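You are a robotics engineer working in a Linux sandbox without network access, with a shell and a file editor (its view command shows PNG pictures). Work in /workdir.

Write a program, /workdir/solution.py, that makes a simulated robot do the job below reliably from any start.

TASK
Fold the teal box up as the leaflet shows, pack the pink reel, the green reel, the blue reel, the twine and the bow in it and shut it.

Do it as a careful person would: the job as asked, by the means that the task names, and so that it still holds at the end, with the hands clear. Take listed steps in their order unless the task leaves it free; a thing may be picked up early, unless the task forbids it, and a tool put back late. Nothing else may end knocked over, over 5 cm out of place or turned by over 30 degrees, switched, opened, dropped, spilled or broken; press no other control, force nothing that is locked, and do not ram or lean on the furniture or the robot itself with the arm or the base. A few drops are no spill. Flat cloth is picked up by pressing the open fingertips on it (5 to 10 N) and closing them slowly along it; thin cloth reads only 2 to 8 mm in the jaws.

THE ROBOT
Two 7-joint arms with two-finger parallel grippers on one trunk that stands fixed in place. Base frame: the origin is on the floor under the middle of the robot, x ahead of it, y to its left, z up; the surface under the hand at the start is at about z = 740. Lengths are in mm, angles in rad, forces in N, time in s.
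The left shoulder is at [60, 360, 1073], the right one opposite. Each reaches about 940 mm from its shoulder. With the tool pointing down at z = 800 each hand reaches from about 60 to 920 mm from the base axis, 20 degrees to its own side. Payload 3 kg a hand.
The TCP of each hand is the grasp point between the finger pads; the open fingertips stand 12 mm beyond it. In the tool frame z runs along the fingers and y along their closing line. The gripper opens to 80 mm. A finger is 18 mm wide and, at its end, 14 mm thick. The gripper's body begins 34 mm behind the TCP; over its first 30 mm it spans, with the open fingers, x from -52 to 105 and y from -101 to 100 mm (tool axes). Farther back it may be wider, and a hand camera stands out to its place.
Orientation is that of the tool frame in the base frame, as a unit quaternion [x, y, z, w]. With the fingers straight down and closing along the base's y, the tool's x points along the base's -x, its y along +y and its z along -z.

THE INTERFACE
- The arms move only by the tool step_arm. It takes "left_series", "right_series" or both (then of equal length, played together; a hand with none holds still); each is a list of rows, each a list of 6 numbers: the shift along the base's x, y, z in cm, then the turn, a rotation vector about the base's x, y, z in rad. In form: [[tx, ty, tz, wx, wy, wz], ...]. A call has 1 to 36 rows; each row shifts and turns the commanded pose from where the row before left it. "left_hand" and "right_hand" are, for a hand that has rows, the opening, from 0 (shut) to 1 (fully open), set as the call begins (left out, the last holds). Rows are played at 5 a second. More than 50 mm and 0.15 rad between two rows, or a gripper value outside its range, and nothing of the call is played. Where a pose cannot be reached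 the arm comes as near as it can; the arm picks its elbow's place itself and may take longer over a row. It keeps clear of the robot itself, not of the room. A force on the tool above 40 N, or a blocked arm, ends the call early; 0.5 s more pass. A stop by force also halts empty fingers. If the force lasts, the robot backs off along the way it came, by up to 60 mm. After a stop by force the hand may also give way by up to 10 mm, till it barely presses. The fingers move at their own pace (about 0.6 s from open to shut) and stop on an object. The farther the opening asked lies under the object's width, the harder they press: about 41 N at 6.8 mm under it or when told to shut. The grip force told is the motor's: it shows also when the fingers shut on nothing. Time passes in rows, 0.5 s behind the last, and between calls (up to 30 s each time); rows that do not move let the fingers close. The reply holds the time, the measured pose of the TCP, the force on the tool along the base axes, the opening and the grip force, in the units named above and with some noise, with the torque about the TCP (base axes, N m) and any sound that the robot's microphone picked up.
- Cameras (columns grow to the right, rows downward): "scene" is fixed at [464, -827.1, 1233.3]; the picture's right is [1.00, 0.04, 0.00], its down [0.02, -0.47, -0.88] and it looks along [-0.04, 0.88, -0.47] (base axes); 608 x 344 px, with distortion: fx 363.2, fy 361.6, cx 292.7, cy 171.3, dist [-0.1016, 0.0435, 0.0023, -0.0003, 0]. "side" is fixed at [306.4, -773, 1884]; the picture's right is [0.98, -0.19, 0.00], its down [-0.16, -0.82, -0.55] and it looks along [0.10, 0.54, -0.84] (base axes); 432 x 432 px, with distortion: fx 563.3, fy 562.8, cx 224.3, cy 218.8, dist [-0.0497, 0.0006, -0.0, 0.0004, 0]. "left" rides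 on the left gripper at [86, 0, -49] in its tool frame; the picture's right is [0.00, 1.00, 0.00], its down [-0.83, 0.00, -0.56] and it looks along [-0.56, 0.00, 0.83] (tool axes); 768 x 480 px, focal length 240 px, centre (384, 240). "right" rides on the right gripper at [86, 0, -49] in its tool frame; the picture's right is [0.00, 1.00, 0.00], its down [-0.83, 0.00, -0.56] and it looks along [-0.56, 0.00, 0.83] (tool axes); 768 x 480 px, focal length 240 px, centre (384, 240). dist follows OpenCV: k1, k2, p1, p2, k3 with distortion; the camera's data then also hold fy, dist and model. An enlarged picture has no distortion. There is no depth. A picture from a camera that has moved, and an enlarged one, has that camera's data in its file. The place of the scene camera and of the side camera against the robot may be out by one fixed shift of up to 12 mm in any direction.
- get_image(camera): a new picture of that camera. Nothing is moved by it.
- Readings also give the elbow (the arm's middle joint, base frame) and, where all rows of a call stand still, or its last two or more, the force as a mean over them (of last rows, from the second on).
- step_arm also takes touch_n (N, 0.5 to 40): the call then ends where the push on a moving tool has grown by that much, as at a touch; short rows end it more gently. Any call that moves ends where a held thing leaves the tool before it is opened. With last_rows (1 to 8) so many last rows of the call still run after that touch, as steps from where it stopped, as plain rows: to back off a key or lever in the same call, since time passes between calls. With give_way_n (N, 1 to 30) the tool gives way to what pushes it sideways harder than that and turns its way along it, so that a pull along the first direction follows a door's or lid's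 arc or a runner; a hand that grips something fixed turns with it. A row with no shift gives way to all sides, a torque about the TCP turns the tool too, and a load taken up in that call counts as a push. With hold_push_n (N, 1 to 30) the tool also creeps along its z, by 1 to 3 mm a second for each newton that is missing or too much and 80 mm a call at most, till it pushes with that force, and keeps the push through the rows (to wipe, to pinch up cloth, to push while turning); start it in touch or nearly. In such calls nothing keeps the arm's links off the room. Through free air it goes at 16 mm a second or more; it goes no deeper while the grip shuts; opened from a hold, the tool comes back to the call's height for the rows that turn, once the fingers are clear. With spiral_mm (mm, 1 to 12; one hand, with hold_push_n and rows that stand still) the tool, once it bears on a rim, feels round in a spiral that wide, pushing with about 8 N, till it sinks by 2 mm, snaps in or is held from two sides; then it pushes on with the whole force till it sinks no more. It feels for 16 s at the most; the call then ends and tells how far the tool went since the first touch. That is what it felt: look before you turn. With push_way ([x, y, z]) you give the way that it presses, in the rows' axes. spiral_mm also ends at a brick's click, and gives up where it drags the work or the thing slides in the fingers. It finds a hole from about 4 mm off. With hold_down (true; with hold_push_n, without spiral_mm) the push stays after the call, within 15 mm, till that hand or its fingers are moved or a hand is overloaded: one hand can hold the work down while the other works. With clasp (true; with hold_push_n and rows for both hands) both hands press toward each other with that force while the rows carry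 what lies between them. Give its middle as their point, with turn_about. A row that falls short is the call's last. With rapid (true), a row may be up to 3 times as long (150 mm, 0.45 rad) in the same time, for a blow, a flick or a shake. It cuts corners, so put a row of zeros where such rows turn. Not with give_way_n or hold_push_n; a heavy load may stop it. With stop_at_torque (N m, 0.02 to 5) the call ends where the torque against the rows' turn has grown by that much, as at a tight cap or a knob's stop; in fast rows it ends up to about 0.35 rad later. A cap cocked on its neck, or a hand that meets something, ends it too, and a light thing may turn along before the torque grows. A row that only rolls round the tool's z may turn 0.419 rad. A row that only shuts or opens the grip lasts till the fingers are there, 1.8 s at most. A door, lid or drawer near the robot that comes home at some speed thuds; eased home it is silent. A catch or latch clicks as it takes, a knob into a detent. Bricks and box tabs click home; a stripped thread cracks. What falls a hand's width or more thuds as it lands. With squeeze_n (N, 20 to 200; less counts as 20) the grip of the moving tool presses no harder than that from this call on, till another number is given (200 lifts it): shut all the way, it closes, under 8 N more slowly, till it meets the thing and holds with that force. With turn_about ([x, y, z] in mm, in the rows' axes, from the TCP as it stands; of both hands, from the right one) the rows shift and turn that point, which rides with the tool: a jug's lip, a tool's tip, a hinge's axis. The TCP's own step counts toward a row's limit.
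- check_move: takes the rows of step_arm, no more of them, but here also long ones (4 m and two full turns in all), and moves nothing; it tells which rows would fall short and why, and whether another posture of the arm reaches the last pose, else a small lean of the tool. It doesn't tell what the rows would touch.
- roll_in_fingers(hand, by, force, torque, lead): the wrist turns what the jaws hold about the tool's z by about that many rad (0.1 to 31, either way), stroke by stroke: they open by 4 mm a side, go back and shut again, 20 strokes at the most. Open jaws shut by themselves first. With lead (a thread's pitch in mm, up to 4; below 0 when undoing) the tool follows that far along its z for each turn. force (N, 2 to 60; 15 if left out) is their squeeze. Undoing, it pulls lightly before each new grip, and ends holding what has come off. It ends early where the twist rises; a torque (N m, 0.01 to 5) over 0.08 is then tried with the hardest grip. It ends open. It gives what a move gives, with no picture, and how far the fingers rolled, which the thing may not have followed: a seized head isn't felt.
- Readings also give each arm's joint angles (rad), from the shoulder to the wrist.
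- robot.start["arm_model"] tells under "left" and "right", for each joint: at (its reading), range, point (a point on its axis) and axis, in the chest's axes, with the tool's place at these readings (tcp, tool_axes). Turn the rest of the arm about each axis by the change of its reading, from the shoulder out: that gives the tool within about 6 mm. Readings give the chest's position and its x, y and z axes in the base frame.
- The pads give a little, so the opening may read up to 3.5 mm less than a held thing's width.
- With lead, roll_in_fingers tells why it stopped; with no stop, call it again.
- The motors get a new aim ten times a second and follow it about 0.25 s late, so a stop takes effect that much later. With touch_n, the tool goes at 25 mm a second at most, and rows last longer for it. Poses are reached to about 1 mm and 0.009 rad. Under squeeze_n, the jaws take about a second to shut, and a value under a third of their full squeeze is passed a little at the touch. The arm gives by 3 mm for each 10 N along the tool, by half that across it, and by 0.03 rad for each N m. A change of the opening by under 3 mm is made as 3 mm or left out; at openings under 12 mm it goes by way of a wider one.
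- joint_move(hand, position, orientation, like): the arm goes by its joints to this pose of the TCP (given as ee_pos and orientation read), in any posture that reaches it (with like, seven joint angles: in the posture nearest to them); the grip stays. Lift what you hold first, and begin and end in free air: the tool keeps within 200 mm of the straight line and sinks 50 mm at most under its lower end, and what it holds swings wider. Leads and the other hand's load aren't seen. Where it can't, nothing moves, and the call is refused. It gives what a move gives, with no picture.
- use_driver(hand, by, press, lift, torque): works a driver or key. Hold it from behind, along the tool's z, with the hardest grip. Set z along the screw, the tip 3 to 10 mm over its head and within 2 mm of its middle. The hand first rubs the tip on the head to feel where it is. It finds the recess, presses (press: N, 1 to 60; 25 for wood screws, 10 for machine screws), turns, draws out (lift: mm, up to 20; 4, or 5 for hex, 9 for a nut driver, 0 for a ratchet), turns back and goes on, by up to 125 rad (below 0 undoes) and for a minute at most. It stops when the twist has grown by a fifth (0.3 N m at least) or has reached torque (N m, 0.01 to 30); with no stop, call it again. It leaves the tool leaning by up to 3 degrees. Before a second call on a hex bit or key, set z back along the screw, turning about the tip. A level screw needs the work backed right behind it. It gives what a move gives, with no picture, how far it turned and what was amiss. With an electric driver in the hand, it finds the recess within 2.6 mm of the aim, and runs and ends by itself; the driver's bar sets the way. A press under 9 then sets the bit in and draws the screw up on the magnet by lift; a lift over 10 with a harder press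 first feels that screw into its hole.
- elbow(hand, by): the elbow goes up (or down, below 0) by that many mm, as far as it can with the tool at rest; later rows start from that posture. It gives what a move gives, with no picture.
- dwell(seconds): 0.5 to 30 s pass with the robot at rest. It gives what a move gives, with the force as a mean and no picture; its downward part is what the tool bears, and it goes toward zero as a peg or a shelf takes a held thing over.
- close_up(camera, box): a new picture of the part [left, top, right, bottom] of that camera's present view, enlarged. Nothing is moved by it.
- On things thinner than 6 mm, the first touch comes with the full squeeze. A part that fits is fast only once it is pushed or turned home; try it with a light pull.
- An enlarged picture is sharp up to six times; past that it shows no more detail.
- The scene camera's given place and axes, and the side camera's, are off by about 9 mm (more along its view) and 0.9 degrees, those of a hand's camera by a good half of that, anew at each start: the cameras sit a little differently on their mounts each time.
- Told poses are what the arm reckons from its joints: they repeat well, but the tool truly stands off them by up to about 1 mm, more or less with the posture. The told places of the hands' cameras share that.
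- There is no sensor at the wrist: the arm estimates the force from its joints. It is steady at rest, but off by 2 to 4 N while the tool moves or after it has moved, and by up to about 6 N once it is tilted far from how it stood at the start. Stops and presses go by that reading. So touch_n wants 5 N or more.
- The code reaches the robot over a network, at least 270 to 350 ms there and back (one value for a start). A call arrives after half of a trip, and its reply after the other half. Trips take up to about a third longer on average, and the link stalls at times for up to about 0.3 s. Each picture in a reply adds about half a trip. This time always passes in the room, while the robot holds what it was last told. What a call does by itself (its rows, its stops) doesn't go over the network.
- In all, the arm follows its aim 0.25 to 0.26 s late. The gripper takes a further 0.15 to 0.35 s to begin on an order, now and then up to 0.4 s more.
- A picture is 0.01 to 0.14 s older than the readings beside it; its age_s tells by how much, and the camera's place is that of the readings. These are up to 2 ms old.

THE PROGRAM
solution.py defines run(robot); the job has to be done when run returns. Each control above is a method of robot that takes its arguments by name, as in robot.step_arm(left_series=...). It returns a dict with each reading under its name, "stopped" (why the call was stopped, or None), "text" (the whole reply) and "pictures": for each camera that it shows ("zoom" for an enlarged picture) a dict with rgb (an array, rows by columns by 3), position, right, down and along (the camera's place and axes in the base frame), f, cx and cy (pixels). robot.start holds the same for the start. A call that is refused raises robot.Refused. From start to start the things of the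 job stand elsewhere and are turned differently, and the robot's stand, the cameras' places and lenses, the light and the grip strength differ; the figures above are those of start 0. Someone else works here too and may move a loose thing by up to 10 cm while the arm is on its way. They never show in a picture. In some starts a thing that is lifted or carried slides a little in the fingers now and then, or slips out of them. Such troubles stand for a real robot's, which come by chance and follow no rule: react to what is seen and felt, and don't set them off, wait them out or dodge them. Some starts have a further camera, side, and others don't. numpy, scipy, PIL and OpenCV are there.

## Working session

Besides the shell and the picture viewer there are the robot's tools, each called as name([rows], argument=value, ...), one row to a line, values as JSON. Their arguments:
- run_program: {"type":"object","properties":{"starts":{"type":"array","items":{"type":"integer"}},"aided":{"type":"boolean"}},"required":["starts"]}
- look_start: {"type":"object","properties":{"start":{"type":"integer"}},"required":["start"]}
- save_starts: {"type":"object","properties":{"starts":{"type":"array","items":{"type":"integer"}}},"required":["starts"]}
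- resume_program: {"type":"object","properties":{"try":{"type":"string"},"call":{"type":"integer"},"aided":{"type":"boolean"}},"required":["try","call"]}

Start 0 reads:
time: 0.0
left_ee_pos: [380.5, 421.4, 1079.0]
left_orientation: [0.0, 1.0, 0.0, 0.0]
left_force: [0.0, 0.0, 0.0]
left_torque: [0.0, 0.0, 0.0]
left_grip_width: 80.0
left_gripper_force: 0.1
left_joint angles: [-0.185, -0.721, -0.003, 2.705, -0.003, 1.157, -0.185]
left_elbow: [-84.2, 333.0, 1365.0]
right_ee_pos: [513.4, -2.5, 1062.6]
right_orientation: [0.0, 1.0, 0.0, 0.0]
right_force: [0.0, 0.0, 0.0]
right_torque: [0.0, 0.0, 0.0]
right_grip_width: 80.0
right_gripper_force: 0.0
right_joint angles: [0.572, 0.096, 0.099, 1.97, -0.01, 1.075, 0.675]
right_elbow: [149.9, -292.9, 1380.1]
chest position: [0.0, 0.1, 1073.0]
chest axes: [[1.0, 0.0, 0.0], [0.0, 1.0, 0.0], [0.0, 0.0, 1.0]]
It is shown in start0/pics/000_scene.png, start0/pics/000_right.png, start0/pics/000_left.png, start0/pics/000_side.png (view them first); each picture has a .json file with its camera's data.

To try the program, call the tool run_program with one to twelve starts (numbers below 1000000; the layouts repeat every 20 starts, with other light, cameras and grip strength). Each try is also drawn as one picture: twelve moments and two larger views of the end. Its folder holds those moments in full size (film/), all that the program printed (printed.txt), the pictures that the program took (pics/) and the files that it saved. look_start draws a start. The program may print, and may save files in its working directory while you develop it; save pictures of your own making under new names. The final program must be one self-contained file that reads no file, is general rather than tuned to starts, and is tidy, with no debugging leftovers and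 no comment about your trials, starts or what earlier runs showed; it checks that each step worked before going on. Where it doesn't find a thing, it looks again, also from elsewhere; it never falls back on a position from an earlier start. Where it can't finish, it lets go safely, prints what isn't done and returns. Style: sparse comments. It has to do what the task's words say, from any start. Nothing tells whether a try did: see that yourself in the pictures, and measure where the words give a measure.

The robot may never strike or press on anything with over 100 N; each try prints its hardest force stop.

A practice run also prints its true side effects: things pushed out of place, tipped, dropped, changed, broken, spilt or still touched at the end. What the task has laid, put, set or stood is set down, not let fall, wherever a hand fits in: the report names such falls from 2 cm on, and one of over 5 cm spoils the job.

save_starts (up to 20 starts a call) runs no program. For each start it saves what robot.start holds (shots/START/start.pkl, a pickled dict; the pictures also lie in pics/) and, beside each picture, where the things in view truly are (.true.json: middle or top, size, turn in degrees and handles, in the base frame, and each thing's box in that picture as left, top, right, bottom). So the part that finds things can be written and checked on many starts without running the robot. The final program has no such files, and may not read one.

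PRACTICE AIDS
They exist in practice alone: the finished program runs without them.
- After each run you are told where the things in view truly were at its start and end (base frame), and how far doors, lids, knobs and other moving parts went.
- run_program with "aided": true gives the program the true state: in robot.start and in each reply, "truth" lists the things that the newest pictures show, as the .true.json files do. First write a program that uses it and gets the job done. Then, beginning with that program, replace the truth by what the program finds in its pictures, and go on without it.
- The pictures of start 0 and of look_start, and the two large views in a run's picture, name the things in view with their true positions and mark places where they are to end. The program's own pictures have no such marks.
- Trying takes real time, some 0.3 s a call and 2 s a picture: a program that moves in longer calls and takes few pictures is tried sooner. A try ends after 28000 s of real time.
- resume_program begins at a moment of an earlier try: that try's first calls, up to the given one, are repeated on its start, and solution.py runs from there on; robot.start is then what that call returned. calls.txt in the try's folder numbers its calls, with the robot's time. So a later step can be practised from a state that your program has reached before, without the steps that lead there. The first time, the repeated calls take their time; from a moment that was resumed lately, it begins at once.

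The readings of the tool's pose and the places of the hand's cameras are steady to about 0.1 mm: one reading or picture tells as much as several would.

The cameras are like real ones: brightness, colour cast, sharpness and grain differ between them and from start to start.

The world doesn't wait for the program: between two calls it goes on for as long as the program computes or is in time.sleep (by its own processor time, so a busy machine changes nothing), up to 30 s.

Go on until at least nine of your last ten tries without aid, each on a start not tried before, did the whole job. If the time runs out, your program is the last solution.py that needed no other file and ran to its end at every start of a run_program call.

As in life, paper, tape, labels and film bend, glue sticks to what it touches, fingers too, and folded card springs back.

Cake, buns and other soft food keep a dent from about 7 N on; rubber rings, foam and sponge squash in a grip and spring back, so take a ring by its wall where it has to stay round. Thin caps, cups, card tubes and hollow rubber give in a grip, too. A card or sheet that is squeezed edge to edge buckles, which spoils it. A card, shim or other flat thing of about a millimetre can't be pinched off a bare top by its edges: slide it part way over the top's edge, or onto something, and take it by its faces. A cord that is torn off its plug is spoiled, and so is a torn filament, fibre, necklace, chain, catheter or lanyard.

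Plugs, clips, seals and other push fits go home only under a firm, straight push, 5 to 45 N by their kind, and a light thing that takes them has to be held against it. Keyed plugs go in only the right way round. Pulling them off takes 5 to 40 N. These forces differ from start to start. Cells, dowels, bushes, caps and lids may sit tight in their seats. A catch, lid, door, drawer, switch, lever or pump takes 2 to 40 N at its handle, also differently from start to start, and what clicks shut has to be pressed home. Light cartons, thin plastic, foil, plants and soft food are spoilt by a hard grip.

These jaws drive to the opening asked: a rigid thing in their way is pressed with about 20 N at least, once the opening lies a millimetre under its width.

```bash
cd /workdir; ls -laR . | head -50; nproc; free -g; python3 -c "import cv2, numpy, scipy; print(cv2.__version__, numpy.__version__, scipy.__version__)"
```

```text
.:
total 16
drwxr-xr-x  4 agent agent 4096 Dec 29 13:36 .
drwxr-xr-x 22 root  root  4096 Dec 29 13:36 ..
drwxr-xr-x  2 agent agent 4096 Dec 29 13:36 pics
drwxr-xr-x  3 agent agent 4096 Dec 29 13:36 start0

./pics:
total 8
drwxr-xr-x 2 agent agent 4096 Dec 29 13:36 .
drwxr-xr-x 4 agent agent 4096 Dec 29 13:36 ..

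./start0:
total 12
drwxr-xr-x 3 agent agent 4096 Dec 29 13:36 .
drwxr-xr-x 4 agent agent 4096 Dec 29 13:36 ..
drwxr-xr-x 2 agent agent 4096 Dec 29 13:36 pics

./start0/pics:
total 1628
drwxr-xr-x 2 agent agent   4096 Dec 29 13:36 .
drwxr-xr-x 3 agent agent   4096 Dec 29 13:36 ..
-rw-r--r-- 1 agent agent    192 Jan  1  1970 000_left.json
-rw-r--r-- 1 agent agent 505876 Jan  1  1970 000_left.png
-rw-r--r-- 1 agent agent    192 Jan  1  1970 000_right.json
-rw-r--r-- 1 agent agent 549394 Jan  1  1970 000_right.png
-rw-r--r-- 1 agent agent    274 Jan  1  1970 000_scene.json
-rw-r--r-- 1 agent agent 325771 Jan  1  1970 000_scene.png
-rw-r--r-- 1 agent agent    272 Jan  1  1970 000_side.json
-rw-r--r-- 1 agent agent 253070 Jan  1  1970 000_side.png
2
               total        used        free      shared  buff/cache   available
Mem:               3           0           3           0           0           3
Swap:              0           0           0
4.12.0 2.3.5 1.16.1
```

View /workdir/start0/pics/000_scene.png

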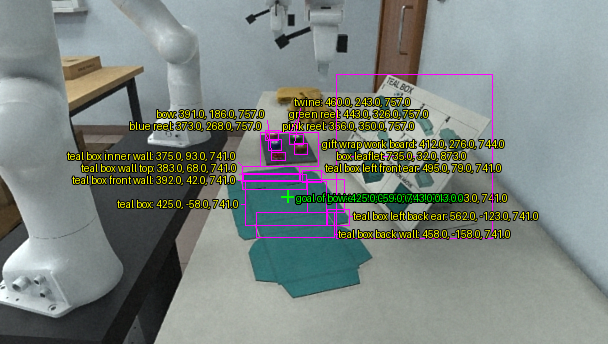

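View /workdir/start0/pics/000_right.png

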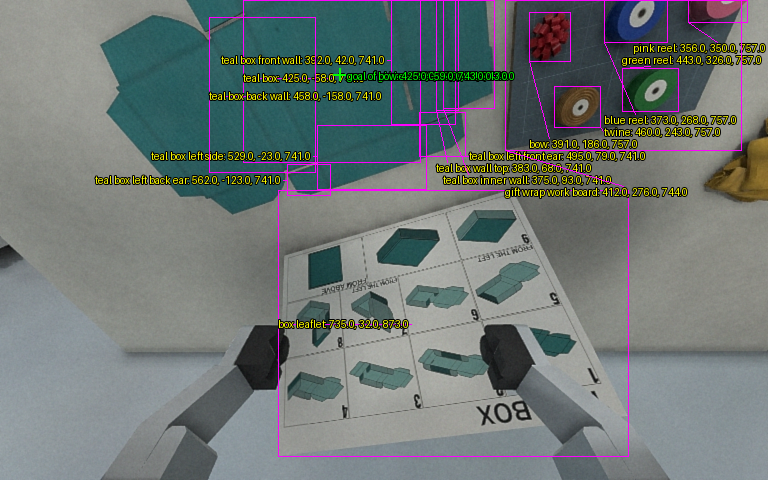

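View /workdir/start0/pics/000_left.png

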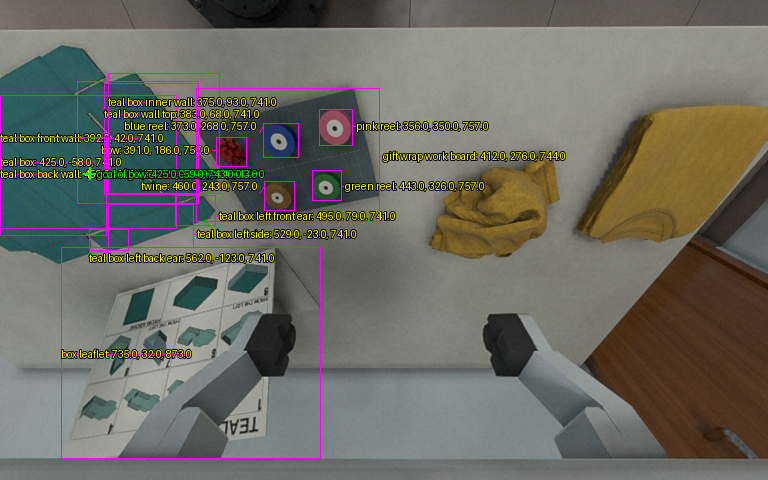

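View /workdir/start0/pics/000_side.png

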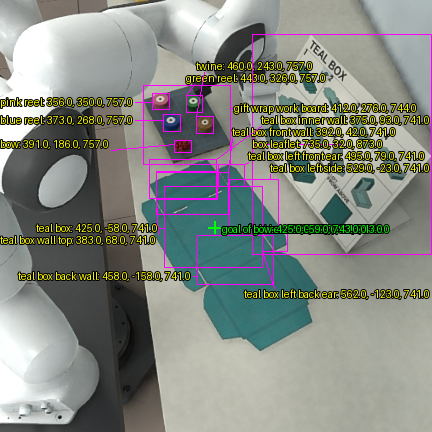

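save_starts(starts=[0,1,2,3,4,5,6,7,8,9,10,11,12,13,14,15,16,17,18,19])

```text
shots/0: start.pkl, pics/000_scene.true.json, pics/000_right.true.json, pics/000_left.true.json, pics/000_side.true.json
shots/1: start.pkl, pics/000_scene.true.json, pics/000_right.true.json, pics/000_left.true.json, pics/000_side.true.json
shots/2: start.pkl, pics/000_scene.true.json, pics/000_right.true.json, pics/000_left.true.json, pics/000_side.true.json
shots/3: start.pkl, pics/000_scene.true.json, pics/000_right.true.json, pics/000_left.true.json, pics/000_side.true.json
shots/4: start.pkl, pics/000_scene.true.json, pics/000_right.true.json, pics/000_left.true.json, pics/000_side.true.json
shots/5: start.pkl, pics/000_scene.true.json, pics/000_right.true.json, pics/000_left.true.json, pics/000_side.true.json
shots/6: start.pkl, pics/000_scene.true.json, pics/000_right.true.json, pics/000_left.true.json, pics/000_side.true.json
shots/7: start.pkl, pics/000_scene.true.json, pics/000_right.true.json, pics/000_left.true.json, pics/000_side.true.json
shots/8: start.pkl, pics/000_scene.true.json, pics/000_right.true.json, pics/000_left.true.json, pics/000_side.true.json
shots/9: start.pkl, pics/000_scene.true.json, pics/000_right.true.json, pics/000_left.true.json, pics/000_side.true.json
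shots/10: start.pkl, pics/000_scene.true.json, pics/000_right.true.json, pics/000_left.true.json, pics/000_side.true.json
shots/11: start.pkl, pics/000_scene.true.json, pics/000_right.true.json, pics/000_left.true.json, pics/000_side.true.json
shots/12: start.pkl, pics/000_scene.true.json, pics/000_right.true.json, pics/000_left.true.json, pics/000_side.true.json
shots/13: start.pkl, pics/000_scene.true.json, pics/000_right.true.json, pics/000_left.true.json, pics/000_side.true.json
shots/14: start.pkl, pics/000_scene.true.json, pics/000_right.true.json, pics/000_left.true.json, pics/000_side.true.json
shots/15: start.pkl, pics/000_scene.true.json, pics/000_right.true.json, pics/000_left.true.json, pics/000_side.true.json
shots/16: start.pkl, pics/000_scene.true.json, pics/000_right.true.json, pics/000_left.true.json, pics/000_side.true.json
shots/17: start.pkl, pics/000_scene.true.json, pics/000_right.true.json, pics/000_left.true.json, pics/000_side.true.json
shots/18: start.pkl, pics/000_scene.true.json, pics/000_right.true.json, pics/000_left.true.json, pics/000_side.true.json
shots/19: start.pkl, pics/000_scene.true.json, pics/000_right.true.json, pics/000_left.true.json, pics/000_side.true.json
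```

```bash
cd /workdir; cat start0/pics/*.json; ls shots shots/0 shots/0/pics; cat shots/0/pics/*scene.true.json
```

```text
{"position": [295.0, 419.8, 1127.5], "right": [-0.0003, 1.0, 0.0011], "down": [0.8257, -0.0004, 0.564], "along": [0.564, 0.0012, -0.8257], "f": 240.0, "cx": 384.0, "cy": 240.0, "age_s": 0.022}{"position": [426.4, -2.3, 1111.3], "right": [0.0005, 1.0, 0.0006], "down": [0.8256, -0.0008, 0.5642], "along": [0.5642, 0.0002, -0.8256], "f": 240.0, "cx": 384.0, "cy": 240.0, "age_s": 0.031}{"position": [464.0, -827.1, 1233.3], "right": [0.9991, 0.0431, 0.0], "down": [0.0204, -0.4733, -0.8807], "along": [-0.038, 0.8798, -0.4738], "f": 363.2, "cx": 292.7, "cy": 171.3, "fy": 361.6, "dist": [-0.1016, 0.0435, 0.0023, -0.0003, 0], "model": "radial", "age_s": 0.047}{"position": [306.4, -773.0, 1884.0], "right": [0.9819, -0.1894, 0.0], "down": [-0.1584, -0.8214, -0.5479], "along": [0.1038, 0.538, -0.8365], "f": 563.3, "cx": 224.3, "cy": 218.8, "fy": 562.8, "dist": [-0.0497, 0.0006, -0.0, 0.0004, 0], "model": "radial", "age_s": 0.044}shots:
0
1
10
11
12
13
14
15
16
17
18
19
2
3
4
5
6
7
8
9

shots/0:
pics
start.pkl

shots/0/pics:
000_left.json
000_left.png
000_left.true.json
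000_right.json
000_right.png
000_right.true.json
000_scene.json
000_scene.png
000_scene.true.json
000_side.json
000_side.png
000_side.true.json
{"time_s": 0.0, "things": [{"name": "teal box", "centre": [425.0, -58.0, 741.0], "size": [173.0, 163.0, 3.0], "yaw": -162.0, "tilt": 0, "foot_top_z": [740.0, 743.0], "box": [245, 181, 326, 225]}, {"name": "pink reel", "centre": [356.0, 350.0, 757.0], "size": [44.0, 44.0, 19.0], "yaw": -168.0, "tilt": 0, "foot_top_z": [748.0, 767.0], "box": [265, 130, 278, 140]}, {"name": "teal box inside", "top": [425.0, -59.0, 743.0], "size": [146.0, 126.0], "yaw": -162.0}, {"name": "green reel", "centre": [443.0, 326.0, 757.0], "size": [44.0, 44.0, 19.0], "yaw": -168.0, "tilt": 0, "foot_top_z": [748.0, 767.0], "box": [289, 134, 303, 144]}, {"name": "blue reel", "centre": [373.0, 268.0, 757.0], "size": [44.0, 44.0, 19.0], "yaw": -168.0, "tilt": 0, "foot_top_z": [748.0, 767.0], "box": [268, 139, 281, 150]}, {"name": "twine", "centre": [460.0, 243.0, 757.0], "size": [44.0, 44.0, 19.0], "yaw": -168.0, "tilt": 0, "foot_top_z": [748.0, 767.0], "box": [294, 143, 307, 154]}, {"name": "bow", "centre": [391.0, 186.0, 757.0], "size": [44.0, 44.0, 19.0], "yaw": -168.0, "tilt": 0, "foot_top_z": [748.0, 767.0], "box": [271, 152, 285, 160]}, {"name": "teal box left side", "centre": [529.0, -23.0, 741.0], "moves": "turns", "axis": [0.31, -0.95, 0.0], "pivot": [507.0, -31.0, 741.0], "now": 0.0, "shut_open": [90.0, 0.0], "box": [307, 179, 344, 212]}, {"name": "box leaflet", "centre": [735.0, 32.0, 873.0], "size": [420.0, 193.0, 265.0], "yaw": -72.0, "tilt": 0, "foot_top_z": [740.0, 1005.0], "box": [336, 74, 492, 238]}, {"name": "teal box left front ear", "centre": [495.0, 79.0, 741.0], "handles": [[479.0, 97.0, 741.0]], "moves": "turns", "axis": [0.95, 0.31, 0.0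], "pivot": [505.0, 51.0, 741.0], "now": -0.0, "shut_open": [90.0, 0.0], "box": [302, 170, 321, 182]}, {"name": "teal box left back ear", "centre": [562.0, -123.0, 741.0], "handles": [[559.0, -145.0, 741.0]], "moves": "turns", "axis": [-0.95, -0.31, 0.0], "pivot": [554.0, -97.0, 741.0], "now": 0.0, "shut_open": [90.0, 0.0], "box": [327, 209, 349, 225]}, {"name": "teal box front wall", "centre": [392.0, 42.0, 741.0], "moves": "turns", "axis": [0.95, 0.31, 0.0], "pivot": [399.0, 20.0, 741.0], "now": -0.0, "shut_open": [90.0, 0.0], "box": [242, 174, 306, 189]}, {"name": "teal box wall top", "centre": [383.0, 68.0, 741.0], "moves": "turns", "axis": [0.95, 0.31, 0.0], "pivot": [384.0, 64.0, 741.0], "now": -0.0, "shut_open": [90.0, 0.0], "box": [243, 173, 300, 181]}, {"name": "teal box back wall", "centre": [458.0, -158.0, 741.0], "moves": "turns", "axis": [-0.95, -0.31, 0.0], "pivot": [450.0, -135.0, 741.0], "now": -0.0, "shut_open": [90.0, 0.0], "box": [256, 212, 334, 237]}, {"name": "teal box inner wall", "centre": [375.0, 93.0, 741.0], "handles": [[370.0, 107.0, 741.0]], "moves": "turns", "axis": [0.95, 0.31, 0.0], "pivot": [382.0, 71.0, 741.0], "now": 0.0, "shut_open": [90.0, 0.0], "box": [242, 166, 299, 180]}, {"name": "gift wrap work board", "centre": [412.0, 276.0, 744.0], "size": [160.0, 240.0, 8.0], "yaw": -168.0, "tilt": 0, "foot_top_z": [740.0, 748.0], "box": [260, 132, 318, 166]}]}
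```

```bash
cd /workdir; cat > lst.py <<'E'
import json,glob,pickle
for s in range(20):
    T={}
    for f in glob.glob(f'shots/{s}/pics/*.true.json'):
        for t in json.load(open(f))['things']: T[t['name']]=t
    st=pickle.load(open(f'shots/{s}/start.pkl','rb'))
    print('==',s,list(st['pictures']), st['left_ee_pos'],st['right_ee_pos'],st['chest position'])
    for n,t in T.items():
        if 'size' in t: print('   ',n,t.get('centre',t.get('top')),t['size'],t['yaw'])
    print('    ',[n for n in T if 'size' not in T[n]])
E
python3 lst.py; python3 -c "
import pickle
st=pickle.load(open('/workdir/shots/0/start.pkl','rb'))
for k,v in st.items():
    if k!='pictures': print(k,v)
"
```

```text
== 0 ['scene', 'right', 'left', 'side'] [380.5, 421.4, 1079.0] [513.4, -2.5, 1062.6] [0.0, 0.1, 1073.0]
    teal box [425.0, -58.0, 741.0] [173.0, 163.0, 3.0] -162.0
    pink reel [356.0, 350.0, 757.0] [44.0, 44.0, 19.0] -168.0
    teal box inside [425.0, -59.0, 743.0] [146.0, 126.0] -162.0
    green reel [443.0, 326.0, 757.0] [44.0, 44.0, 19.0] -168.0
    blue reel [373.0, 268.0, 757.0] [44.0, 44.0, 19.0] -168.0
    twine [460.0, 243.0, 757.0] [44.0, 44.0, 19.0] -168.0
    bow [391.0, 186.0, 757.0] [44.0, 44.0, 19.0] -168.0
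    box leaflet [735.0, 32.0, 873.0] [420.0, 193.0, 265.0] -72.0
    gift wrap work board [412.0, 276.0, 744.0] [160.0, 240.0, 8.0] -168.0
     ['teal box left side', 'teal box left front ear', 'teal box left back ear', 'teal box front wall', 'teal box wall top', 'teal box back wall', 'teal box inner wall']
== 1 ['scene', 'right', 'left', 'side'] [532.7, 127.5, 1024.4] [598.1, -250.8, 1035.4] [-0.2, -0.1, 1073.0]
    teal box [550.0, -258.0, 741.0] [173.0, 163.0, 3.0] -174.0
    pink reel [739.0, -33.0, 757.0] [44.0, 44.0, 19.0] -8.0
    teal box inside [550.0, -260.0, 743.0] [146.0, 126.0] -174.0
    green reel [666.0, 19.0, 757.0] [44.0, 44.0, 19.0] -8.0
    blue reel [751.0, 50.0, 757.0] [44.0, 44.0, 19.0] -8.0
    twine [677.0, 102.0, 757.0] [44.0, 44.0, 19.0] -8.0
    bow [762.0, 133.0, 757.0] [44.0, 44.0, 19.0] -8.0
    gift wrap work board [711.0, 55.0, 744.0] [160.0, 240.0, 8.0] -8.0
     ['teal box left side', 'teal box front wall', 'teal box back wall', 'teal box left front ear', 'teal box left back ear', 'teal box wall top', 'teal box right side', 'teal box inner wall']
== 2 ['scene', 'right', 'left', 'side'] [460.8, 253.6, 977.8] [572.6, -241.1, 1009.8] [0.2, 0.0, 1072.9]
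    teal box [528.0, -179.0, 741.0] [173.0, 163.0, 3.0] 178.0
    pink reel [709.0, 117.0, 757.0] [44.0, 44.0, 19.0] 62.0
    teal box inside [528.0, -181.0, 743.0] [146.0, 126.0] 178.0
    green reel [635.0, 66.0, 757.0] [44.0, 44.0, 19.0] 62.0
    blue reel [635.0, 157.0, 757.0] [44.0, 44.0, 19.0] 62.0
    twine [561.0, 106.0, 757.0] [44.0, 44.0, 19.0] 62.0
    bow [561.0, 196.0, 757.0] [44.0, 44.0, 19.0] 62.0
    gift wrap work board [617.0, 121.0, 744.0] [160.0, 240.0, 8.0] 62.0
     ['teal box back wall', 'teal box left back ear', 'teal box left side', 'yellow t-shirt', 'teal box lid', 'teal box left lid wing', 'teal box right back ear', 'teal box right side']
== 3 ['scene', 'right', 'left', 'side'] [488.0, 250.4, 1001.0] [600.4, -106.8, 1067.7] [-0.2, -0.1, 1073.1]
    teal box [490.0, -158.0, 741.0] [173.0, 163.0, 3.0] 146.0
    pink reel [535.0, 273.0, 757.0] [44.0, 44.0, 19.0] 121.0
    teal box inside [489.0, -160.0, 743.0] [146.0, 126.0] 146.0
    green reel [539.0, 183.0, 757.0] [44.0, 44.0, 19.0] 121.0
    blue reel [463.0, 231.0, 757.0] [44.0, 44.0, 19.0] 121.0
    twine [467.0, 140.0, 757.0] [44.0, 44.0, 19.0] 121.0
    bow [390.0, 188.0, 757.0] [44.0, 44.0, 19.0] 121.0
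    gift wrap work board [483.0, 196.0, 744.0] [160.0, 240.0, 8.0] 121.0
    box leaflet [838.0, -109.0, 873.0] [420.0, 193.0, 265.0] -85.0
     ['teal box left front ear', 'teal box front wall', 'teal box wall top', 'teal box inner wall', 'teal box left side', 'teal box right front ear', 'teal box right side']
== 4 ['scene', 'right', 'left', 'side'] [513.3, 290.8, 1060.9] [592.6, -241.5, 1047.1] [-0.1, 0.1, 1073.0]
    teal box [536.0, -190.0, 741.0] [173.0, 163.0, 3.0] 147.0
    pink reel [636.0, 279.0, 757.0] [44.0, 44.0, 19.0] 153.0
    teal box inside [536.0, -191.0, 743.0] [146.0, 126.0] 147.0
    green reel [689.0, 206.0, 757.0] [44.0, 44.0, 19.0] 153.0
    blue reel [598.0, 204.0, 757.0] [44.0, 44.0, 19.0] 153.0
    twine [651.0, 131.0, 757.0] [44.0, 44.0, 19.0] 153.0
    bow [560.0, 129.0, 757.0] [44.0, 44.0, 19.0] 153.0
    gift wrap work board [634.0, 186.0, 744.0] [160.0, 240.0, 8.0] 153.0
     ['teal box left side', 'teal box left back ear', 'teal box back wall', 'teal box left front ear', 'teal box front wall', 'teal box wall top', 'teal box right side', 'teal box inner wall']
== 5 ['scene', 'right', 'left', 'side'] [437.7, 500.2, 1011.0] [483.4, -42.7, 982.8] [-0.0, -0.1, 1073.0]
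    teal box [437.0, 6.0, 741.0] [173.0, 163.0, 3.0] 177.0
    pink reel [480.0, 345.0, 757.0] [44.0, 44.0, 19.0] -138.0
    teal box inside [437.0, 4.0, 743.0] [146.0, 126.0] 177.0
    green reel [568.0, 368.0, 757.0] [44.0, 44.0, 19.0] -138.0
    blue reel [536.0, 283.0, 757.0] [44.0, 44.0, 19.0] -138.0
    twine [624.0, 306.0, 757.0] [44.0, 44.0, 19.0] -138.0
    bow [593.0, 221.0, 757.0] [44.0, 44.0, 19.0] -138.0
    box leaflet [716.0, -120.0, 873.0] [420.0, 193.0, 265.0] -96.0
     ['teal box back wall', 'teal box left side', 'teal box left back ear', 'yellow t-shirt', 'teal box front wall', 'teal box left front ear', 'teal box right side', 'teal box lid']
== 6 ['scene', 'right', 'left', 'side'] [507.7, 248.5, 1068.6] [566.9, -294.4, 999.5] [-0.1, -0.0, 1073.0]
    teal box [565.0, -247.0, 741.0] [173.0, 163.0, 3.0] 141.0
    pink reel [465.0, 201.0, 757.0] [44.0, 44.0, 19.0] -144.0
    teal box inside [564.0, -249.0, 743.0] [146.0, 126.0] 141.0
    green reel [555.0, 215.0, 757.0] [44.0, 44.0, 19.0] -144.0
    blue reel [515.0, 133.0, 757.0] [44.0, 44.0, 19.0] -144.0
    twine [604.0, 147.0, 757.0] [44.0, 44.0, 19.0] -144.0
    bow [564.0, 66.0, 757.0] [44.0, 44.0, 19.0] -144.0
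     ['teal box back wall', 'teal box left side', 'teal box left back ear', 'teal box front wall', 'teal box right side', 'teal box right back ear', 'teal box left front ear', 'teal box wall top', 'teal box lid']
== 7 ['scene', 'right', 'left', 'side'] [510.0, 370.2, 1078.9] [482.8, -49.5, 991.0] [0.0, -0.0, 1073.0]
    teal box [539.0, -32.0, 741.0] [173.0, 163.0, 3.0] -163.0
    pink reel [584.0, 337.0, 757.0] [44.0, 44.0, 19.0] -158.0
    teal box inside [540.0, -33.0, 743.0] [146.0, 126.0] -163.0
    green reel [674.0, 328.0, 757.0] [44.0, 44.0, 19.0] -158.0
    blue reel [616.0, 259.0, 757.0] [44.0, 44.0, 19.0] -158.0
    twine [706.0, 251.0, 757.0] [44.0, 44.0, 19.0] -158.0
    bow [648.0, 181.0, 757.0] [44.0, 44.0, 19.0] -158.0
     ['teal box right side', 'teal box right back ear', 'teal box right front ear', 'teal box front wall', 'teal box back wall', 'teal box wall top', 'teal box inner wall', 'teal box left side', 'teal box left back ear']
== 8 ['scene', 'right', 'left', 'side'] [509.5, 454.3, 1007.2] [483.0, 45.7, 973.6] [-0.1, -0.0, 1073.1]
    teal box [421.0, -28.0, 741.0] [173.0, 163.0, 3.0] -175.0
    pink reel [501.0, 297.0, 757.0] [44.0, 44.0, 19.0] 95.0
    teal box inside [421.0, -29.0, 743.0] [146.0, 126.0] -175.0
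    green reel [466.0, 214.0, 757.0] [44.0, 44.0, 19.0] 95.0
    blue reel [417.0, 290.0, 757.0] [44.0, 44.0, 19.0] 95.0
    twine [383.0, 206.0, 757.0] [44.0, 44.0, 19.0] 95.0
    bow [334.0, 282.0, 757.0] [44.0, 44.0, 19.0] 95.0
     ['teal box left front ear', 'teal box front wall', 'teal box left side', 'teal box wall top', 'teal box inner wall', 'yellow t-shirt', 'teal box left back ear', 'teal box right front ear', 'teal box back wall']
== 9 ['scene', 'right', 'left', 'side'] [503.1, 237.6, 1077.7] [642.7, -211.2, 1011.0] [0.0, 0.1, 1072.9]
    teal box [642.0, -219.0, 741.0] [173.0, 163.0, 3.0] 156.0
    pink reel [649.0, 257.0, 757.0] [44.0, 44.0, 19.0] 102.0
    teal box inside [641.0, -221.0, 743.0] [146.0, 126.0] 156.0
    green reel [625.0, 170.0, 757.0] [44.0, 44.0, 19.0] 102.0
    blue reel [567.0, 239.0, 757.0] [44.0, 44.0, 19.0] 102.0
    twine [543.0, 152.0, 757.0] [44.0, 44.0, 19.0] 102.0
    bow [485.0, 221.0, 757.0] [44.0, 44.0, 19.0] 102.0
     ['teal box front wall', 'teal box right side', 'teal box back wall', 'teal box left side', 'teal box wall top', 'teal box right front ear', 'teal box left front ear', 'teal box inner wall', 'teal box right back ear']
== 10 ['scene', 'right', 'left', 'side'] [583.9, 376.0, 973.9] [671.6, -193.7, 1078.5] [-0.0, 0.1, 1073.0]
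    teal box [490.0, -217.0, 741.0] [173.0, 163.0, 3.0] 161.0
    pink reel [460.0, 268.0, 757.0] [44.0, 44.0, 19.0] -143.0
    teal box inside [490.0, -218.0, 743.0] [146.0, 126.0] 161.0
    green reel [549.0, 283.0, 757.0] [44.0, 44.0, 19.0] -143.0
    blue reel [510.0, 201.0, 757.0] [44.0, 44.0, 19.0] -143.0
    twine [599.0, 216.0, 757.0] [44.0, 44.0, 19.0] -143.0
    bow [561.0, 134.0, 757.0] [44.0, 44.0, 19.0] -143.0
    gift wrap work board [542.0, 225.0, 744.0] [160.0, 240.0, 8.0] -143.0
    box leaflet [868.0, -169.0, 873.0] [420.0, 193.0, 265.0] -107.0
     ['yellow t-shirt', 'teal box left front ear', 'teal box left side', 'teal box front wall', 'teal box wall top', 'teal box inner wall', 'teal box left back ear']
== 11 ['scene', 'right', 'left', 'side'] [557.1, 264.9, 1019.9] [562.7, -126.3, 1053.9] [-0.0, -0.1, 1073.0]
    teal box [591.0, -224.0, 741.0] [173.0, 163.0, 3.0] 178.0
    pink reel [423.0, 232.0, 757.0] [44.0, 44.0, 19.0] -162.0
    teal box inside [590.0, -226.0, 743.0] [146.0, 126.0] 178.0
    green reel [512.0, 216.0, 757.0] [44.0, 44.0, 19.0] -162.0
    blue reel [449.0, 152.0, 757.0] [44.0, 44.0, 19.0] -162.0
    twine [538.0, 136.0, 757.0] [44.0, 44.0, 19.0] -162.0
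    bow [475.0, 72.0, 757.0] [44.0, 44.0, 19.0] -162.0
    gift wrap work board [487.0, 164.0, 744.0] [160.0, 240.0, 8.0] -162.0
     ['teal box front wall', 'teal box wall top', 'teal box inner wall', 'teal box right front ear', 'teal box right side', 'teal box left front ear', 'yellow t-shirt', 'teal box left side']
== 12 ['scene', 'right', 'left', 'side'] [630.8, 243.9, 998.4] [579.5, -246.1, 1040.8] [0.1, -0.1, 1072.8]
    teal box [465.0, -273.0, 741.0] [173.0, 163.0, 3.0] -168.0
    pink reel [545.0, 33.0, 757.0] [44.0, 44.0, 19.0] -50.0
    teal box inside [466.0, -275.0, 743.0] [146.0, 126.0] -168.0
    green reel [527.0, 121.0, 757.0] [44.0, 44.0, 19.0] -50.0
    blue reel [610.0, 86.0, 757.0] [44.0, 44.0, 19.0] -50.0
    twine [592.0, 175.0, 757.0] [44.0, 44.0, 19.0] -50.0
    bow [675.0, 140.0, 757.0] [44.0, 44.0, 19.0] -50.0
    gift wrap work board [585.0, 117.0, 744.0] [160.0, 240.0, 8.0] -50.0
    box leaflet [773.0, -290.0, 873.0] [420.0, 193.0, 265.0] -97.0
     ['teal box left side', 'teal box left front ear', 'teal box left back ear', 'teal box front wall', 'yellow t-shirt', 'teal box back wall', 'teal box wall top']
== 13 ['scene', 'right', 'left', 'side'] [518.3, 144.9, 990.5] [614.1, -269.9, 1019.5] [0.1, -0.1, 1073.0]
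    teal box [546.0, -307.0, 741.0] [173.0, 163.0, 3.0] -163.0
    pink reel [670.0, -1.0, 757.0] [44.0, 44.0, 19.0] 2.0
    teal box inside [546.0, -309.0, 743.0] [146.0, 126.0] -163.0
    green reel [589.0, 37.0, 757.0] [44.0, 44.0, 19.0] 2.0
    blue reel [667.0, 83.0, 757.0] [44.0, 44.0, 19.0] 2.0
    twine [585.0, 121.0, 757.0] [44.0, 44.0, 19.0] 2.0
    bow [664.0, 167.0, 757.0] [44.0, 44.0, 19.0] 2.0
    gift wrap work board [627.0, 81.0, 744.0] [160.0, 240.0, 8.0] 2.0
    box leaflet [867.0, -245.0, 873.0] [420.0, 193.0, 265.0] -93.0
     ['teal box left side', 'teal box left front ear', 'teal box front wall', 'teal box left back ear', 'teal box wall top', 'teal box back wall', 'teal box inner wall']
== 14 ['scene', 'right', 'left', 'side'] [478.1, 227.9, 1059.9] [517.0, -194.2, 978.8] [0.1, 0.0, 1073.0]
    teal box [537.0, -229.0, 741.0] [173.0, 163.0, 3.0] 143.0
    pink reel [498.0, 235.0, 757.0] [44.0, 44.0, 19.0] 119.0
    teal box inside [536.0, -230.0, 743.0] [146.0, 126.0] 143.0
    green reel [500.0, 144.0, 757.0] [44.0, 44.0, 19.0] 119.0
    blue reel [425.0, 194.0, 757.0] [44.0, 44.0, 19.0] 119.0
    twine [426.0, 104.0, 757.0] [44.0, 44.0, 19.0] 119.0
    bow [351.0, 154.0, 757.0] [44.0, 44.0, 19.0] 119.0
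     ['teal box right side', 'teal box front wall', 'teal box right front ear', 'teal box wall top', 'teal box back wall', 'teal box right back ear', 'teal box left side', 'teal box inner wall', 'teal box left front ear']
== 15 ['scene', 'right', 'left', 'side'] [537.4, 261.0, 1040.7] [647.3, -174.6, 1030.2] [0.0, -0.1, 1073.0]
    teal box [523.0, -173.0, 741.0] [173.0, 163.0, 3.0] 173.0
    pink reel [703.0, 173.0, 757.0] [44.0, 44.0, 19.0] 52.0
    teal box inside [523.0, -174.0, 743.0] [146.0, 126.0] 173.0
    green reel [621.0, 135.0, 757.0] [44.0, 44.0, 19.0] 52.0
    blue reel [637.0, 224.0, 757.0] [44.0, 44.0, 19.0] 52.0
    twine [554.0, 187.0, 757.0] [44.0, 44.0, 19.0] 52.0
    bow [570.0, 276.0, 757.0] [44.0, 44.0, 19.0] 52.0
    box leaflet [845.0, -255.0, 873.0] [420.0, 193.0, 265.0] -90.0
    gift wrap work board [612.0, 193.0, 744.0] [160.0, 240.0, 8.0] 52.0
     ['teal box left side', 'teal box left front ear', 'teal box left back ear', 'teal box front wall', 'teal box back wall', 'teal box wall top', 'teal box inner wall']
== 16 ['scene', 'right', 'left', 'side'] [546.4, 225.7, 1059.1] [465.3, -253.4, 1081.9] [-0.1, -0.1, 1073.1]
    teal box [442.0, -223.0, 741.0] [173.0, 163.0, 3.0] 179.0
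    pink reel [466.0, 34.0, 757.0] [44.0, 44.0, 19.0] -77.0
    teal box inside [442.0, -225.0, 743.0] [146.0, 126.0] 179.0
    green reel [489.0, 121.0, 757.0] [44.0, 44.0, 19.0] -77.0
    blue reel [548.0, 53.0, 757.0] [44.0, 44.0, 19.0] -77.0
    twine [571.0, 141.0, 757.0] [44.0, 44.0, 19.0] -77.0
    bow [630.0, 72.0, 757.0] [44.0, 44.0, 19.0] -77.0
    gift wrap work board [539.0, 92.0, 744.0] [160.0, 240.0, 8.0] -77.0
     ['teal box back wall', 'teal box left side', 'teal box left back ear', 'teal box right side', 'teal box front wall', 'yellow t-shirt', 'teal box right back ear', 'teal box left front ear']
== 17 ['scene', 'right', 'left', 'side'] [546.3, 322.6, 1061.0] [588.3, -114.5, 1049.5] [0.0, -0.1, 1073.0]
    teal box [420.0, -117.0, 741.0] [173.0, 163.0, 3.0] 176.0
    pink reel [501.0, 191.0, 757.0] [44.0, 44.0, 19.0] -78.0
    teal box inside [419.0, -119.0, 743.0] [146.0, 126.0] 176.0
    green reel [526.0, 278.0, 757.0] [44.0, 44.0, 19.0] -78.0
    blue reel [583.0, 208.0, 757.0] [44.0, 44.0, 19.0] -78.0
    twine [608.0, 295.0, 757.0] [44.0, 44.0, 19.0] -78.0
    bow [666.0, 225.0, 757.0] [44.0, 44.0, 19.0] -78.0
    box leaflet [674.0, -229.0, 873.0] [420.0, 193.0, 265.0] -88.0
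    gift wrap work board [575.0, 247.0, 744.0] [160.0, 240.0, 8.0] -78.0
     ['teal box left side', 'teal box left front ear', 'teal box left back ear', 'teal box front wall', 'teal box wall top', 'teal box back wall', 'yellow t-shirt']
== 18 ['scene', 'right', 'left', 'side'] [542.6, 322.4, 982.8] [641.4, -205.9, 992.1] [0.1, -0.1, 1073.1]
    teal box [565.0, -206.0, 741.0] [173.0, 163.0, 3.0] -171.0
    pink reel [714.0, 194.0, 757.0] [44.0, 44.0, 19.0] 122.0
    teal box inside [565.0, -208.0, 743.0] [146.0, 126.0] -171.0
    green reel [722.0, 104.0, 757.0] [44.0, 44.0, 19.0] 122.0
    blue reel [643.0, 149.0, 757.0] [44.0, 44.0, 19.0] 122.0
    twine [651.0, 59.0, 757.0] [44.0, 44.0, 19.0] 122.0
    bow [572.0, 104.0, 757.0] [44.0, 44.0, 19.0] 122.0
    box leaflet [822.0, -312.0, 873.0] [420.0, 193.0, 265.0] -86.0
     ['teal box left side', 'yellow t-shirt', 'teal box left back ear', 'teal box back wall', 'teal box left front ear', 'teal box front wall', 'teal box wall top', 'teal box inner wall']
== 19 ['scene', 'right', 'left', 'side'] [556.8, 144.9, 1015.3] [587.6, -373.4, 988.7] [0.1, -0.0, 1072.9]
    teal box [437.0, -295.0, 741.0] [173.0, 163.0, 3.0] 166.0
    pink reel [330.0, 28.0, 757.0] [44.0, 44.0, 19.0] -109.0
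    teal box inside [436.0, -297.0, 743.0] [146.0, 126.0] 166.0
    green reel [395.0, 90.0, 757.0] [44.0, 44.0, 19.0] -109.0
    blue reel [409.0, 1.0, 757.0] [44.0, 44.0, 19.0] -109.0
    twine [475.0, 64.0, 757.0] [44.0, 44.0, 19.0] -109.0
    bow [489.0, -26.0, 757.0] [44.0, 44.0, 19.0] -109.0
    box leaflet [743.0, -363.0, 873.0] [420.0, 193.0, 265.0] -99.0
    gift wrap work board [422.0, 39.0, 744.0] [160.0, 240.0, 8.0] -109.0
     ['teal box left side', 'teal box left back ear', 'teal box left front ear', 'teal box back wall', 'teal box left lid wing', 'teal box front wall', 'teal box lid']
stopped None
text time: 0.0
left_ee_pos: [380.5, 421.4, 1079.0]
left_orientation: [0.0, 1.0, 0.0, 0.0]
left_force: [0.0, 0.0, 0.0]
left_torque: [0.0, 0.0, 0.0]
left_grip_width: 80.0
left_gripper_force: 0.1
left_joint angles: [-0.185, -0.721, -0.003, 2.705, -0.003, 1.157, -0.185]
left_elbow: [-84.2, 333.0, 1365.0]
right_ee_pos: [513.4, -2.5, 1062.6]
right_orientation: [0.0, 1.0, 0.0, 0.0]
right_force: [0.0, 0.0, 0.0]
right_torque: [0.0, 0.0, 0.0]
right_grip_width: 80.0
right_gripper_force: 0.0
right_joint angles: [0.572, 0.096, 0.099, 1.97, -0.01, 1.075, 0.675]
right_elbow: [149.9, -292.9, 1380.1]
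chest position: [0.0, 0.1, 1073.0]
chest axes: [[1.0, 0.0, 0.0], [0.0, 1.0, 0.0], [0.0, 0.0, 1.0]]
time 0.0
left_ee_pos [380.5, 421.4, 1079.0]
left_orientation [0.0, 1.0, 0.0, 0.0]
left_force [0.0, 0.0, 0.0]
left_torque [0.0, 0.0, 0.0]
left_grip_width 80.0
left_gripper_force 0.1
left_joint angles [-0.185, -0.721, -0.003, 2.705, -0.003, 1.157, -0.185]
left_elbow [-84.2, 333.0, 1365.0]
right_ee_pos [513.4, -2.5, 1062.6]
right_orientation [0.0, 1.0, 0.0, 0.0]
right_force [0.0, 0.0, 0.0]
right_torque [0.0, 0.0, 0.0]
right_grip_width 80.0
right_gripper_force 0.0
right_joint angles [0.572, 0.096, 0.099, 1.97, -0.01, 1.075, 0.675]
right_elbow [149.9, -292.9, 1380.1]
chest position [0.0, 0.1, 1073.0]
chest axes [[1.0, 0.0, 0.0], [0.0, 1.0, 0.0], [0.0, 0.0, 1.0]]
arm_model {'left': {'at': [-0.18483, -0.71995, -0.00367, 2.70491, -0.00349, 1.15646, -0.18553], 'range': [[-2.86234, 2.86234], [-1.72788, 1.72788], [-2.86234, 2.86234], [0.10472, 3.03687], [-2.86234, 2.86234], [-0.57596, 3.12414], [-3.64774, 2.07694]], 'point': [[60.0, 360.0, 0.0], [60.0, 360.0, 0.0], [-144.8, 321.7, 237.6], [-83.9, 333.4, 292.0], [294.1, 405.0, 213.0], [294.1, 405.0, 213.0], [380.6, 421.4, 106.0]], 'axis': [[0.0, 0.0, -1.0], [-0.1839, 0.983, 0.0], [0.6482, 0.1212, -0.7518], [-0.1866, 0.9824, -0.0024], [-0.8996, -0.1698, 0.4023], [-0.1852, 0.9827, 0.0007], [-0.0001, -0.0007, 1.0]], 'slides': [False, False, False, False, False, False, False], 'tcp': [380.6, 421.4, 6.0], 'tool_axes': [[-1.0, -0.0007, -0.0001], [-0.0007, 1.0, 0.0007], [0.0001, 0.0007, -1.0]]}, 'right': {'at': [0.57212, 0.09599, 0.09879, 1.97065, -0.011, 1.0753, 0.67597], 'range': [[-2.86234, 2.86234], [-1.72788, 1.72788], [-2.86234, 2.86234], [0.10472, 3.03687], [-2.86234, 2.86234], [-0.57596, 3.12414], [-3.64774, 2.07694]], 'point': [[60.0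, -360.0, 0.0], [60.0, -360.0, 0.0], [85.5, -343.6, 314.5], [149.8, -292.5, 306.7], [444.6, -57.5, 196.8], [444.6, -57.5, 196.8], [513.3, -2.4, 89.8]], 'axis': [[0.0, 0.0, 1.0], [-0.5414, 0.8408, 0.0], [0.0805, 0.0519, 0.9954], [-0.6212, 0.7836, 0.0094], [0.6866, 0.5501, -0.4753], [-0.6253, 0.7804, -0.0002], [0.0003, 0.0, -1.0]], 'slides': [False, False, False, False, False, False, False], 'tcp': [513.3, -2.4, -10.2], 'tool_axes': [[-1.0, 0.0003, -0.0003], [0.0003, 1.0, 0.0], [0.0003, 0.0, -1.0]]}}
```

```bash
cd /workdir; cat > solution.py <<'E'
import numpy as np, json
from PIL import Image
def run(robot):
    print(json.dumps(robot.start.get('truth'),default=str))
    r=robot.close_up(camera='right',box=[270,190,630,460])
    print(r['text'])
    r=robot.close_up(camera='side',box=[250,30,432,260])
    r=robot.close_up(camera='side',box=[120,140,340,360])
    r=robot.close_up(camera='scene',box=[330,70,500,240])
    print([m for m in dir(robot) if not m.startswith('_')])
E
```

```text
(no output)
```

run_program(starts=[0], aided=true)

```text
start 0: the program ran to its end; ended at 2 s after 4 calls; force stops 0; side effects: none; picture: runs/002_start0/film.png
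truly, at the start (base frame, mm): teal box middle [425.0, -58.0, 741.0], turned -162.0 degrees; pink reel middle [356.0, 350.0, 757.0], turned -168.0 degrees; teal box inside top [425.0, -59.0, 743.0], turned -162.0 degrees; green reel middle [443.0, 326.0, 757.0], turned -168.0 degrees; blue reel middle [373.0, 268.0, 757.0], turned -168.0 degrees; twine middle [460.0, 243.0, 757.0], turned -168.0 degrees; bow middle [391.0, 186.0, 757.0], turned -168.0 degrees; teal box left side middle [529.0, -23.0, 741.0], turned to 0.0 degrees (shut 90.0, open 0.0); box leaflet middle [735.0, 32.0, 873.0], turned -72.0 degrees; teal box left front ear middle [495.0, 79.0, 741.0], turned to -0.0 degrees (shut 90.0, open 0.0); teal box left back ear middle [562.0, -123.0, 741.0], turned to 0.0 degrees (shut 90.0, open 0.0); teal box front wall middle [392.0, 42.0, 741.0], turned to -0.0 degrees (shut 90.0, open 0.0); teal box wall top middle [383.0, 68.0, 741.0], turned to -0.0 degrees (shut 90.0, open 0.0); teal box back wall middle [458.0, -158.0, 741.0], turned to -0.0 degrees (shut 90.0, open 0.0); teal box inner wall middle [375.0, 93.0, 741.0], turned to 0.0 degrees (shut 90.0, open 0.0); gift wrap work board middle [412.0, 276.0, 744.0], turned -168.0 degrees
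truly, at the end (base frame, mm): teal box middle [425.0, -58.0, 741.0], turned -162.0 degrees; pink reel middle [356.0, 350.0, 757.0], turned -168.0 degrees; teal box inside top [425.0, -59.0, 743.0], turned -162.0 degrees; green reel middle [443.0, 326.0, 757.0], turned -168.0 degrees; blue reel middle [373.0, 268.0, 757.0], turned -168.0 degrees; twine middle [460.0, 243.0, 757.0], turned -168.0 degrees; bow middle [391.0, 186.0, 757.0], turned -168.0 degrees; teal box left side middle [529.0, -23.0, 741.0], turned to 0.0 degrees (shut 90.0, open 0.0); box leaflet middle [735.0, 32.0, 873.0], turned -72.0 degrees; teal box left front ear middle [495.0, 79.0, 741.0], turned to -0.0 degrees (shut 90.0, open 0.0); teal box left back ear middle [562.0, -123.0, 741.0], turned to 0.0 degrees (shut 90.0, open 0.0); teal box front wall middle [392.0, 42.0, 741.0], turned to -0.0 degrees (shut 90.0, open 0.0); teal box wall top middle [383.0, 68.0, 741.0], turned to -0.0 degrees (shut 90.0, open 0.0); teal box back wall middle [458.0, -158.0, 741.0], turned to -0.0 degrees (shut 90.0, open 0.0); teal box inner wall middle [375.0, 93.0, 741.0], turned to 0.0 degrees (shut 90.0, open 0.0); gift wrap work board middle [412.0, 276.0, 744.0], turned -168.0 degrees
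truly, parts that move: teal box left side turns from 90 (shut) to 0 (open) degrees: 0 at the start, 0 to 0 on the way, 0 at the end; teal box left front ear turns from 90 (shut) to 0 (open) degrees: -0 at the start, -0 to -0 on the way, -0 at the end; teal box left back ear turns from 90 (shut) to 0 (open) degrees: 0 at the start, 0 to 0 on the way, 0 at the end; teal box front wall turns from 90 (shut) to 0 (open) degrees: -0 at the start, -0 to -0 on the way, -0 at the end; teal box wall top turns from 90 (shut) to 0 (open) degrees: -0 at the start, -0 to -0 on the way, -0 at the end; teal box back wall turns from 90 (shut) to 0 (open) degrees: -0 at the start, -0 to -0 on the way, -0 at the end; teal box inner wall turns from 90 (shut) to 0 (open) degrees: 0 at the start, 0 to 0 on the way, 0 at the end
56.0, 350.0, 757.0], "size": [44.0, 44.0, 19.0], "yaw": -168.0, "tilt": 0, "foot_top_z": [748.0, 767.0]}, {"name": "teal box inside", "top": [425.0, -59.0, 743.0], "size": [146.0, 126.0], "yaw": -162.0}, {"name": "green reel", "centre": [443.0, 326.0, 757.0], "size": [44.0, 44.0, 19.0], "yaw": -168.0, "tilt": 0, "foot_top_z": [748.0, 767.0]}, {"name": "blue reel", "centre": [373.0, 268.0, 757.0], "size": [44.0, 44.0, 19.0], "yaw": -168.0, "tilt": 0, "foot_top_z": [748.0, 767.0]}, {"name": "twine", "centre": [460.0, 243.0, 757.0], "size": [44.0, 44.0, 19.0], "yaw": -168.0, "tilt": 0, "foot_top_z": [748.0, 767.0]}, {"name": "bow", "centre": [391.0, 186.0, 757.0], "size": [44.0, 44.0, 19.0], "yaw": -168.0, "tilt": 0, "foot_top_z": [748.0, 767.0]}, {"name": "teal box left side", "centre": [529.0, -23.0, 741.0], "moves": "turns", "axis": [0.31, -0.95, 0.0], "pivot": [507.0, -31.0, 741.0], "now": 0.0, "shut_open": [90.0, 0.0]}, {"name": "box leaflet", "centre": [735.0, 32.0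, 873.0], "size": [420.0, 193.0, 265.0], "yaw": -72.0, "tilt": 0, "foot_top_z": [740.0, 1005.0]}, {"name": "teal box left front ear", "centre": [495.0, 79.0, 741.0], "handles": [[479.0, 97.0, 741.0]], "moves": "turns", "axis": [0.95, 0.31, 0.0], "pivot": [505.0, 51.0, 741.0], "now": -0.0, "shut_open": [90.0, 0.0]}, {"name": "teal box left back ear", "centre": [562.0, -123.0, 741.0], "handles": [[559.0, -145.0, 741.0]], "moves": "turns", "axis": [-0.95, -0.31, 0.0], "pivot": [554.0, -97.0, 741.0], "now": 0.0, "shut_open": [90.0, 0.0]}, {"name": "teal box front wall", "centre": [392.0, 42.0, 741.0], "moves": "turns", "axis": [0.95, 0.31, 0.0], "pivot": [399.0, 20.0, 741.0], "now": -0.0, "shut_open": [90.0, 0.0]}, {"name": "teal box wall top", "centre": [383.0, 68.0, 741.0], "moves": "turns", "axis": [0.95, 0.31, 0.0], "pivot": [384.0, 64.0, 741.0], "now": -0.0, "shut_open": [90.0, 0.0]}, {"name": "teal box back wall", "centre": [458.0, -158.0, 741.0], "moves": "turns", "axis": [-0.95, -0.31, 0.0], "pivot": [450.0, -135.0, 741.0], "now": -0.0, "shut_open": [90.0, 0.0]}, {"name": "teal box inner wall", "centre": [375.0, 93.0, 741.0], "handles": [[370.0, 107.0, 741.0]], "moves": "turns", "axis": [0.95, 0.31, 0.0], "pivot": [382.0, 71.0, 741.0], "now": 0.0, "shut_open": [90.0, 0.0]}, {"name": "gift wrap work board", "centre": [412.0, 276.0, 744.0], "size": [160.0, 240.0, 8.0], "yaw": -168.0, "tilt": 0, "foot_top_z": [740.0, 748.0]}]
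1.78 times; it has an f, cx and cy of its own
['Refused', 'start']
```

```bash
cd /workdir; ls -R runs/002_start0; cat runs/002_start0/calls.txt; python3 -c "
from PIL import Image
import glob
for f in sorted(glob.glob('runs/002_start0/pics/*.png')): print(f,Image.open(f).size)
"
```

```text
runs/002_start0:
calls.txt
film
film.png
pics
printed.txt
solution.py

runs/002_start0/film:
00_0s.png
01_0s.png
02_0s.png
03_0s.png
04_0s.png
05_0s.png
06_2s.png
07_2s.png
08_2s.png
09_2s.png
10_2s.png
11_2s.png

runs/002_start0/pics:
000_left.json
000_left.png
000_right.json
000_right.png
000_scene.json
000_scene.png
000_side.json
000_side.png
001_zoom.json
001_zoom.png
002_zoom.json
002_zoom.png
003_zoom.json
003_zoom.png
004_zoom.json
004_zoom.png
1 0.2 s close_up
2 0.7 s close_up
3 1.1 s close_up
4 1.6 s close_up
runs/002_start0/pics/000_left.png (768, 480)
runs/002_start0/pics/000_right.png (768, 480)
runs/002_start0/pics/000_scene.png (608, 344)
runs/002_start0/pics/000_side.png (432, 432)
runs/002_start0/pics/001_zoom.png (768, 480)
runs/002_start0/pics/002_zoom.png (432, 432)
runs/002_start0/pics/003_zoom.png (432, 432)
runs/002_start0/pics/004_zoom.png (608, 346)
```

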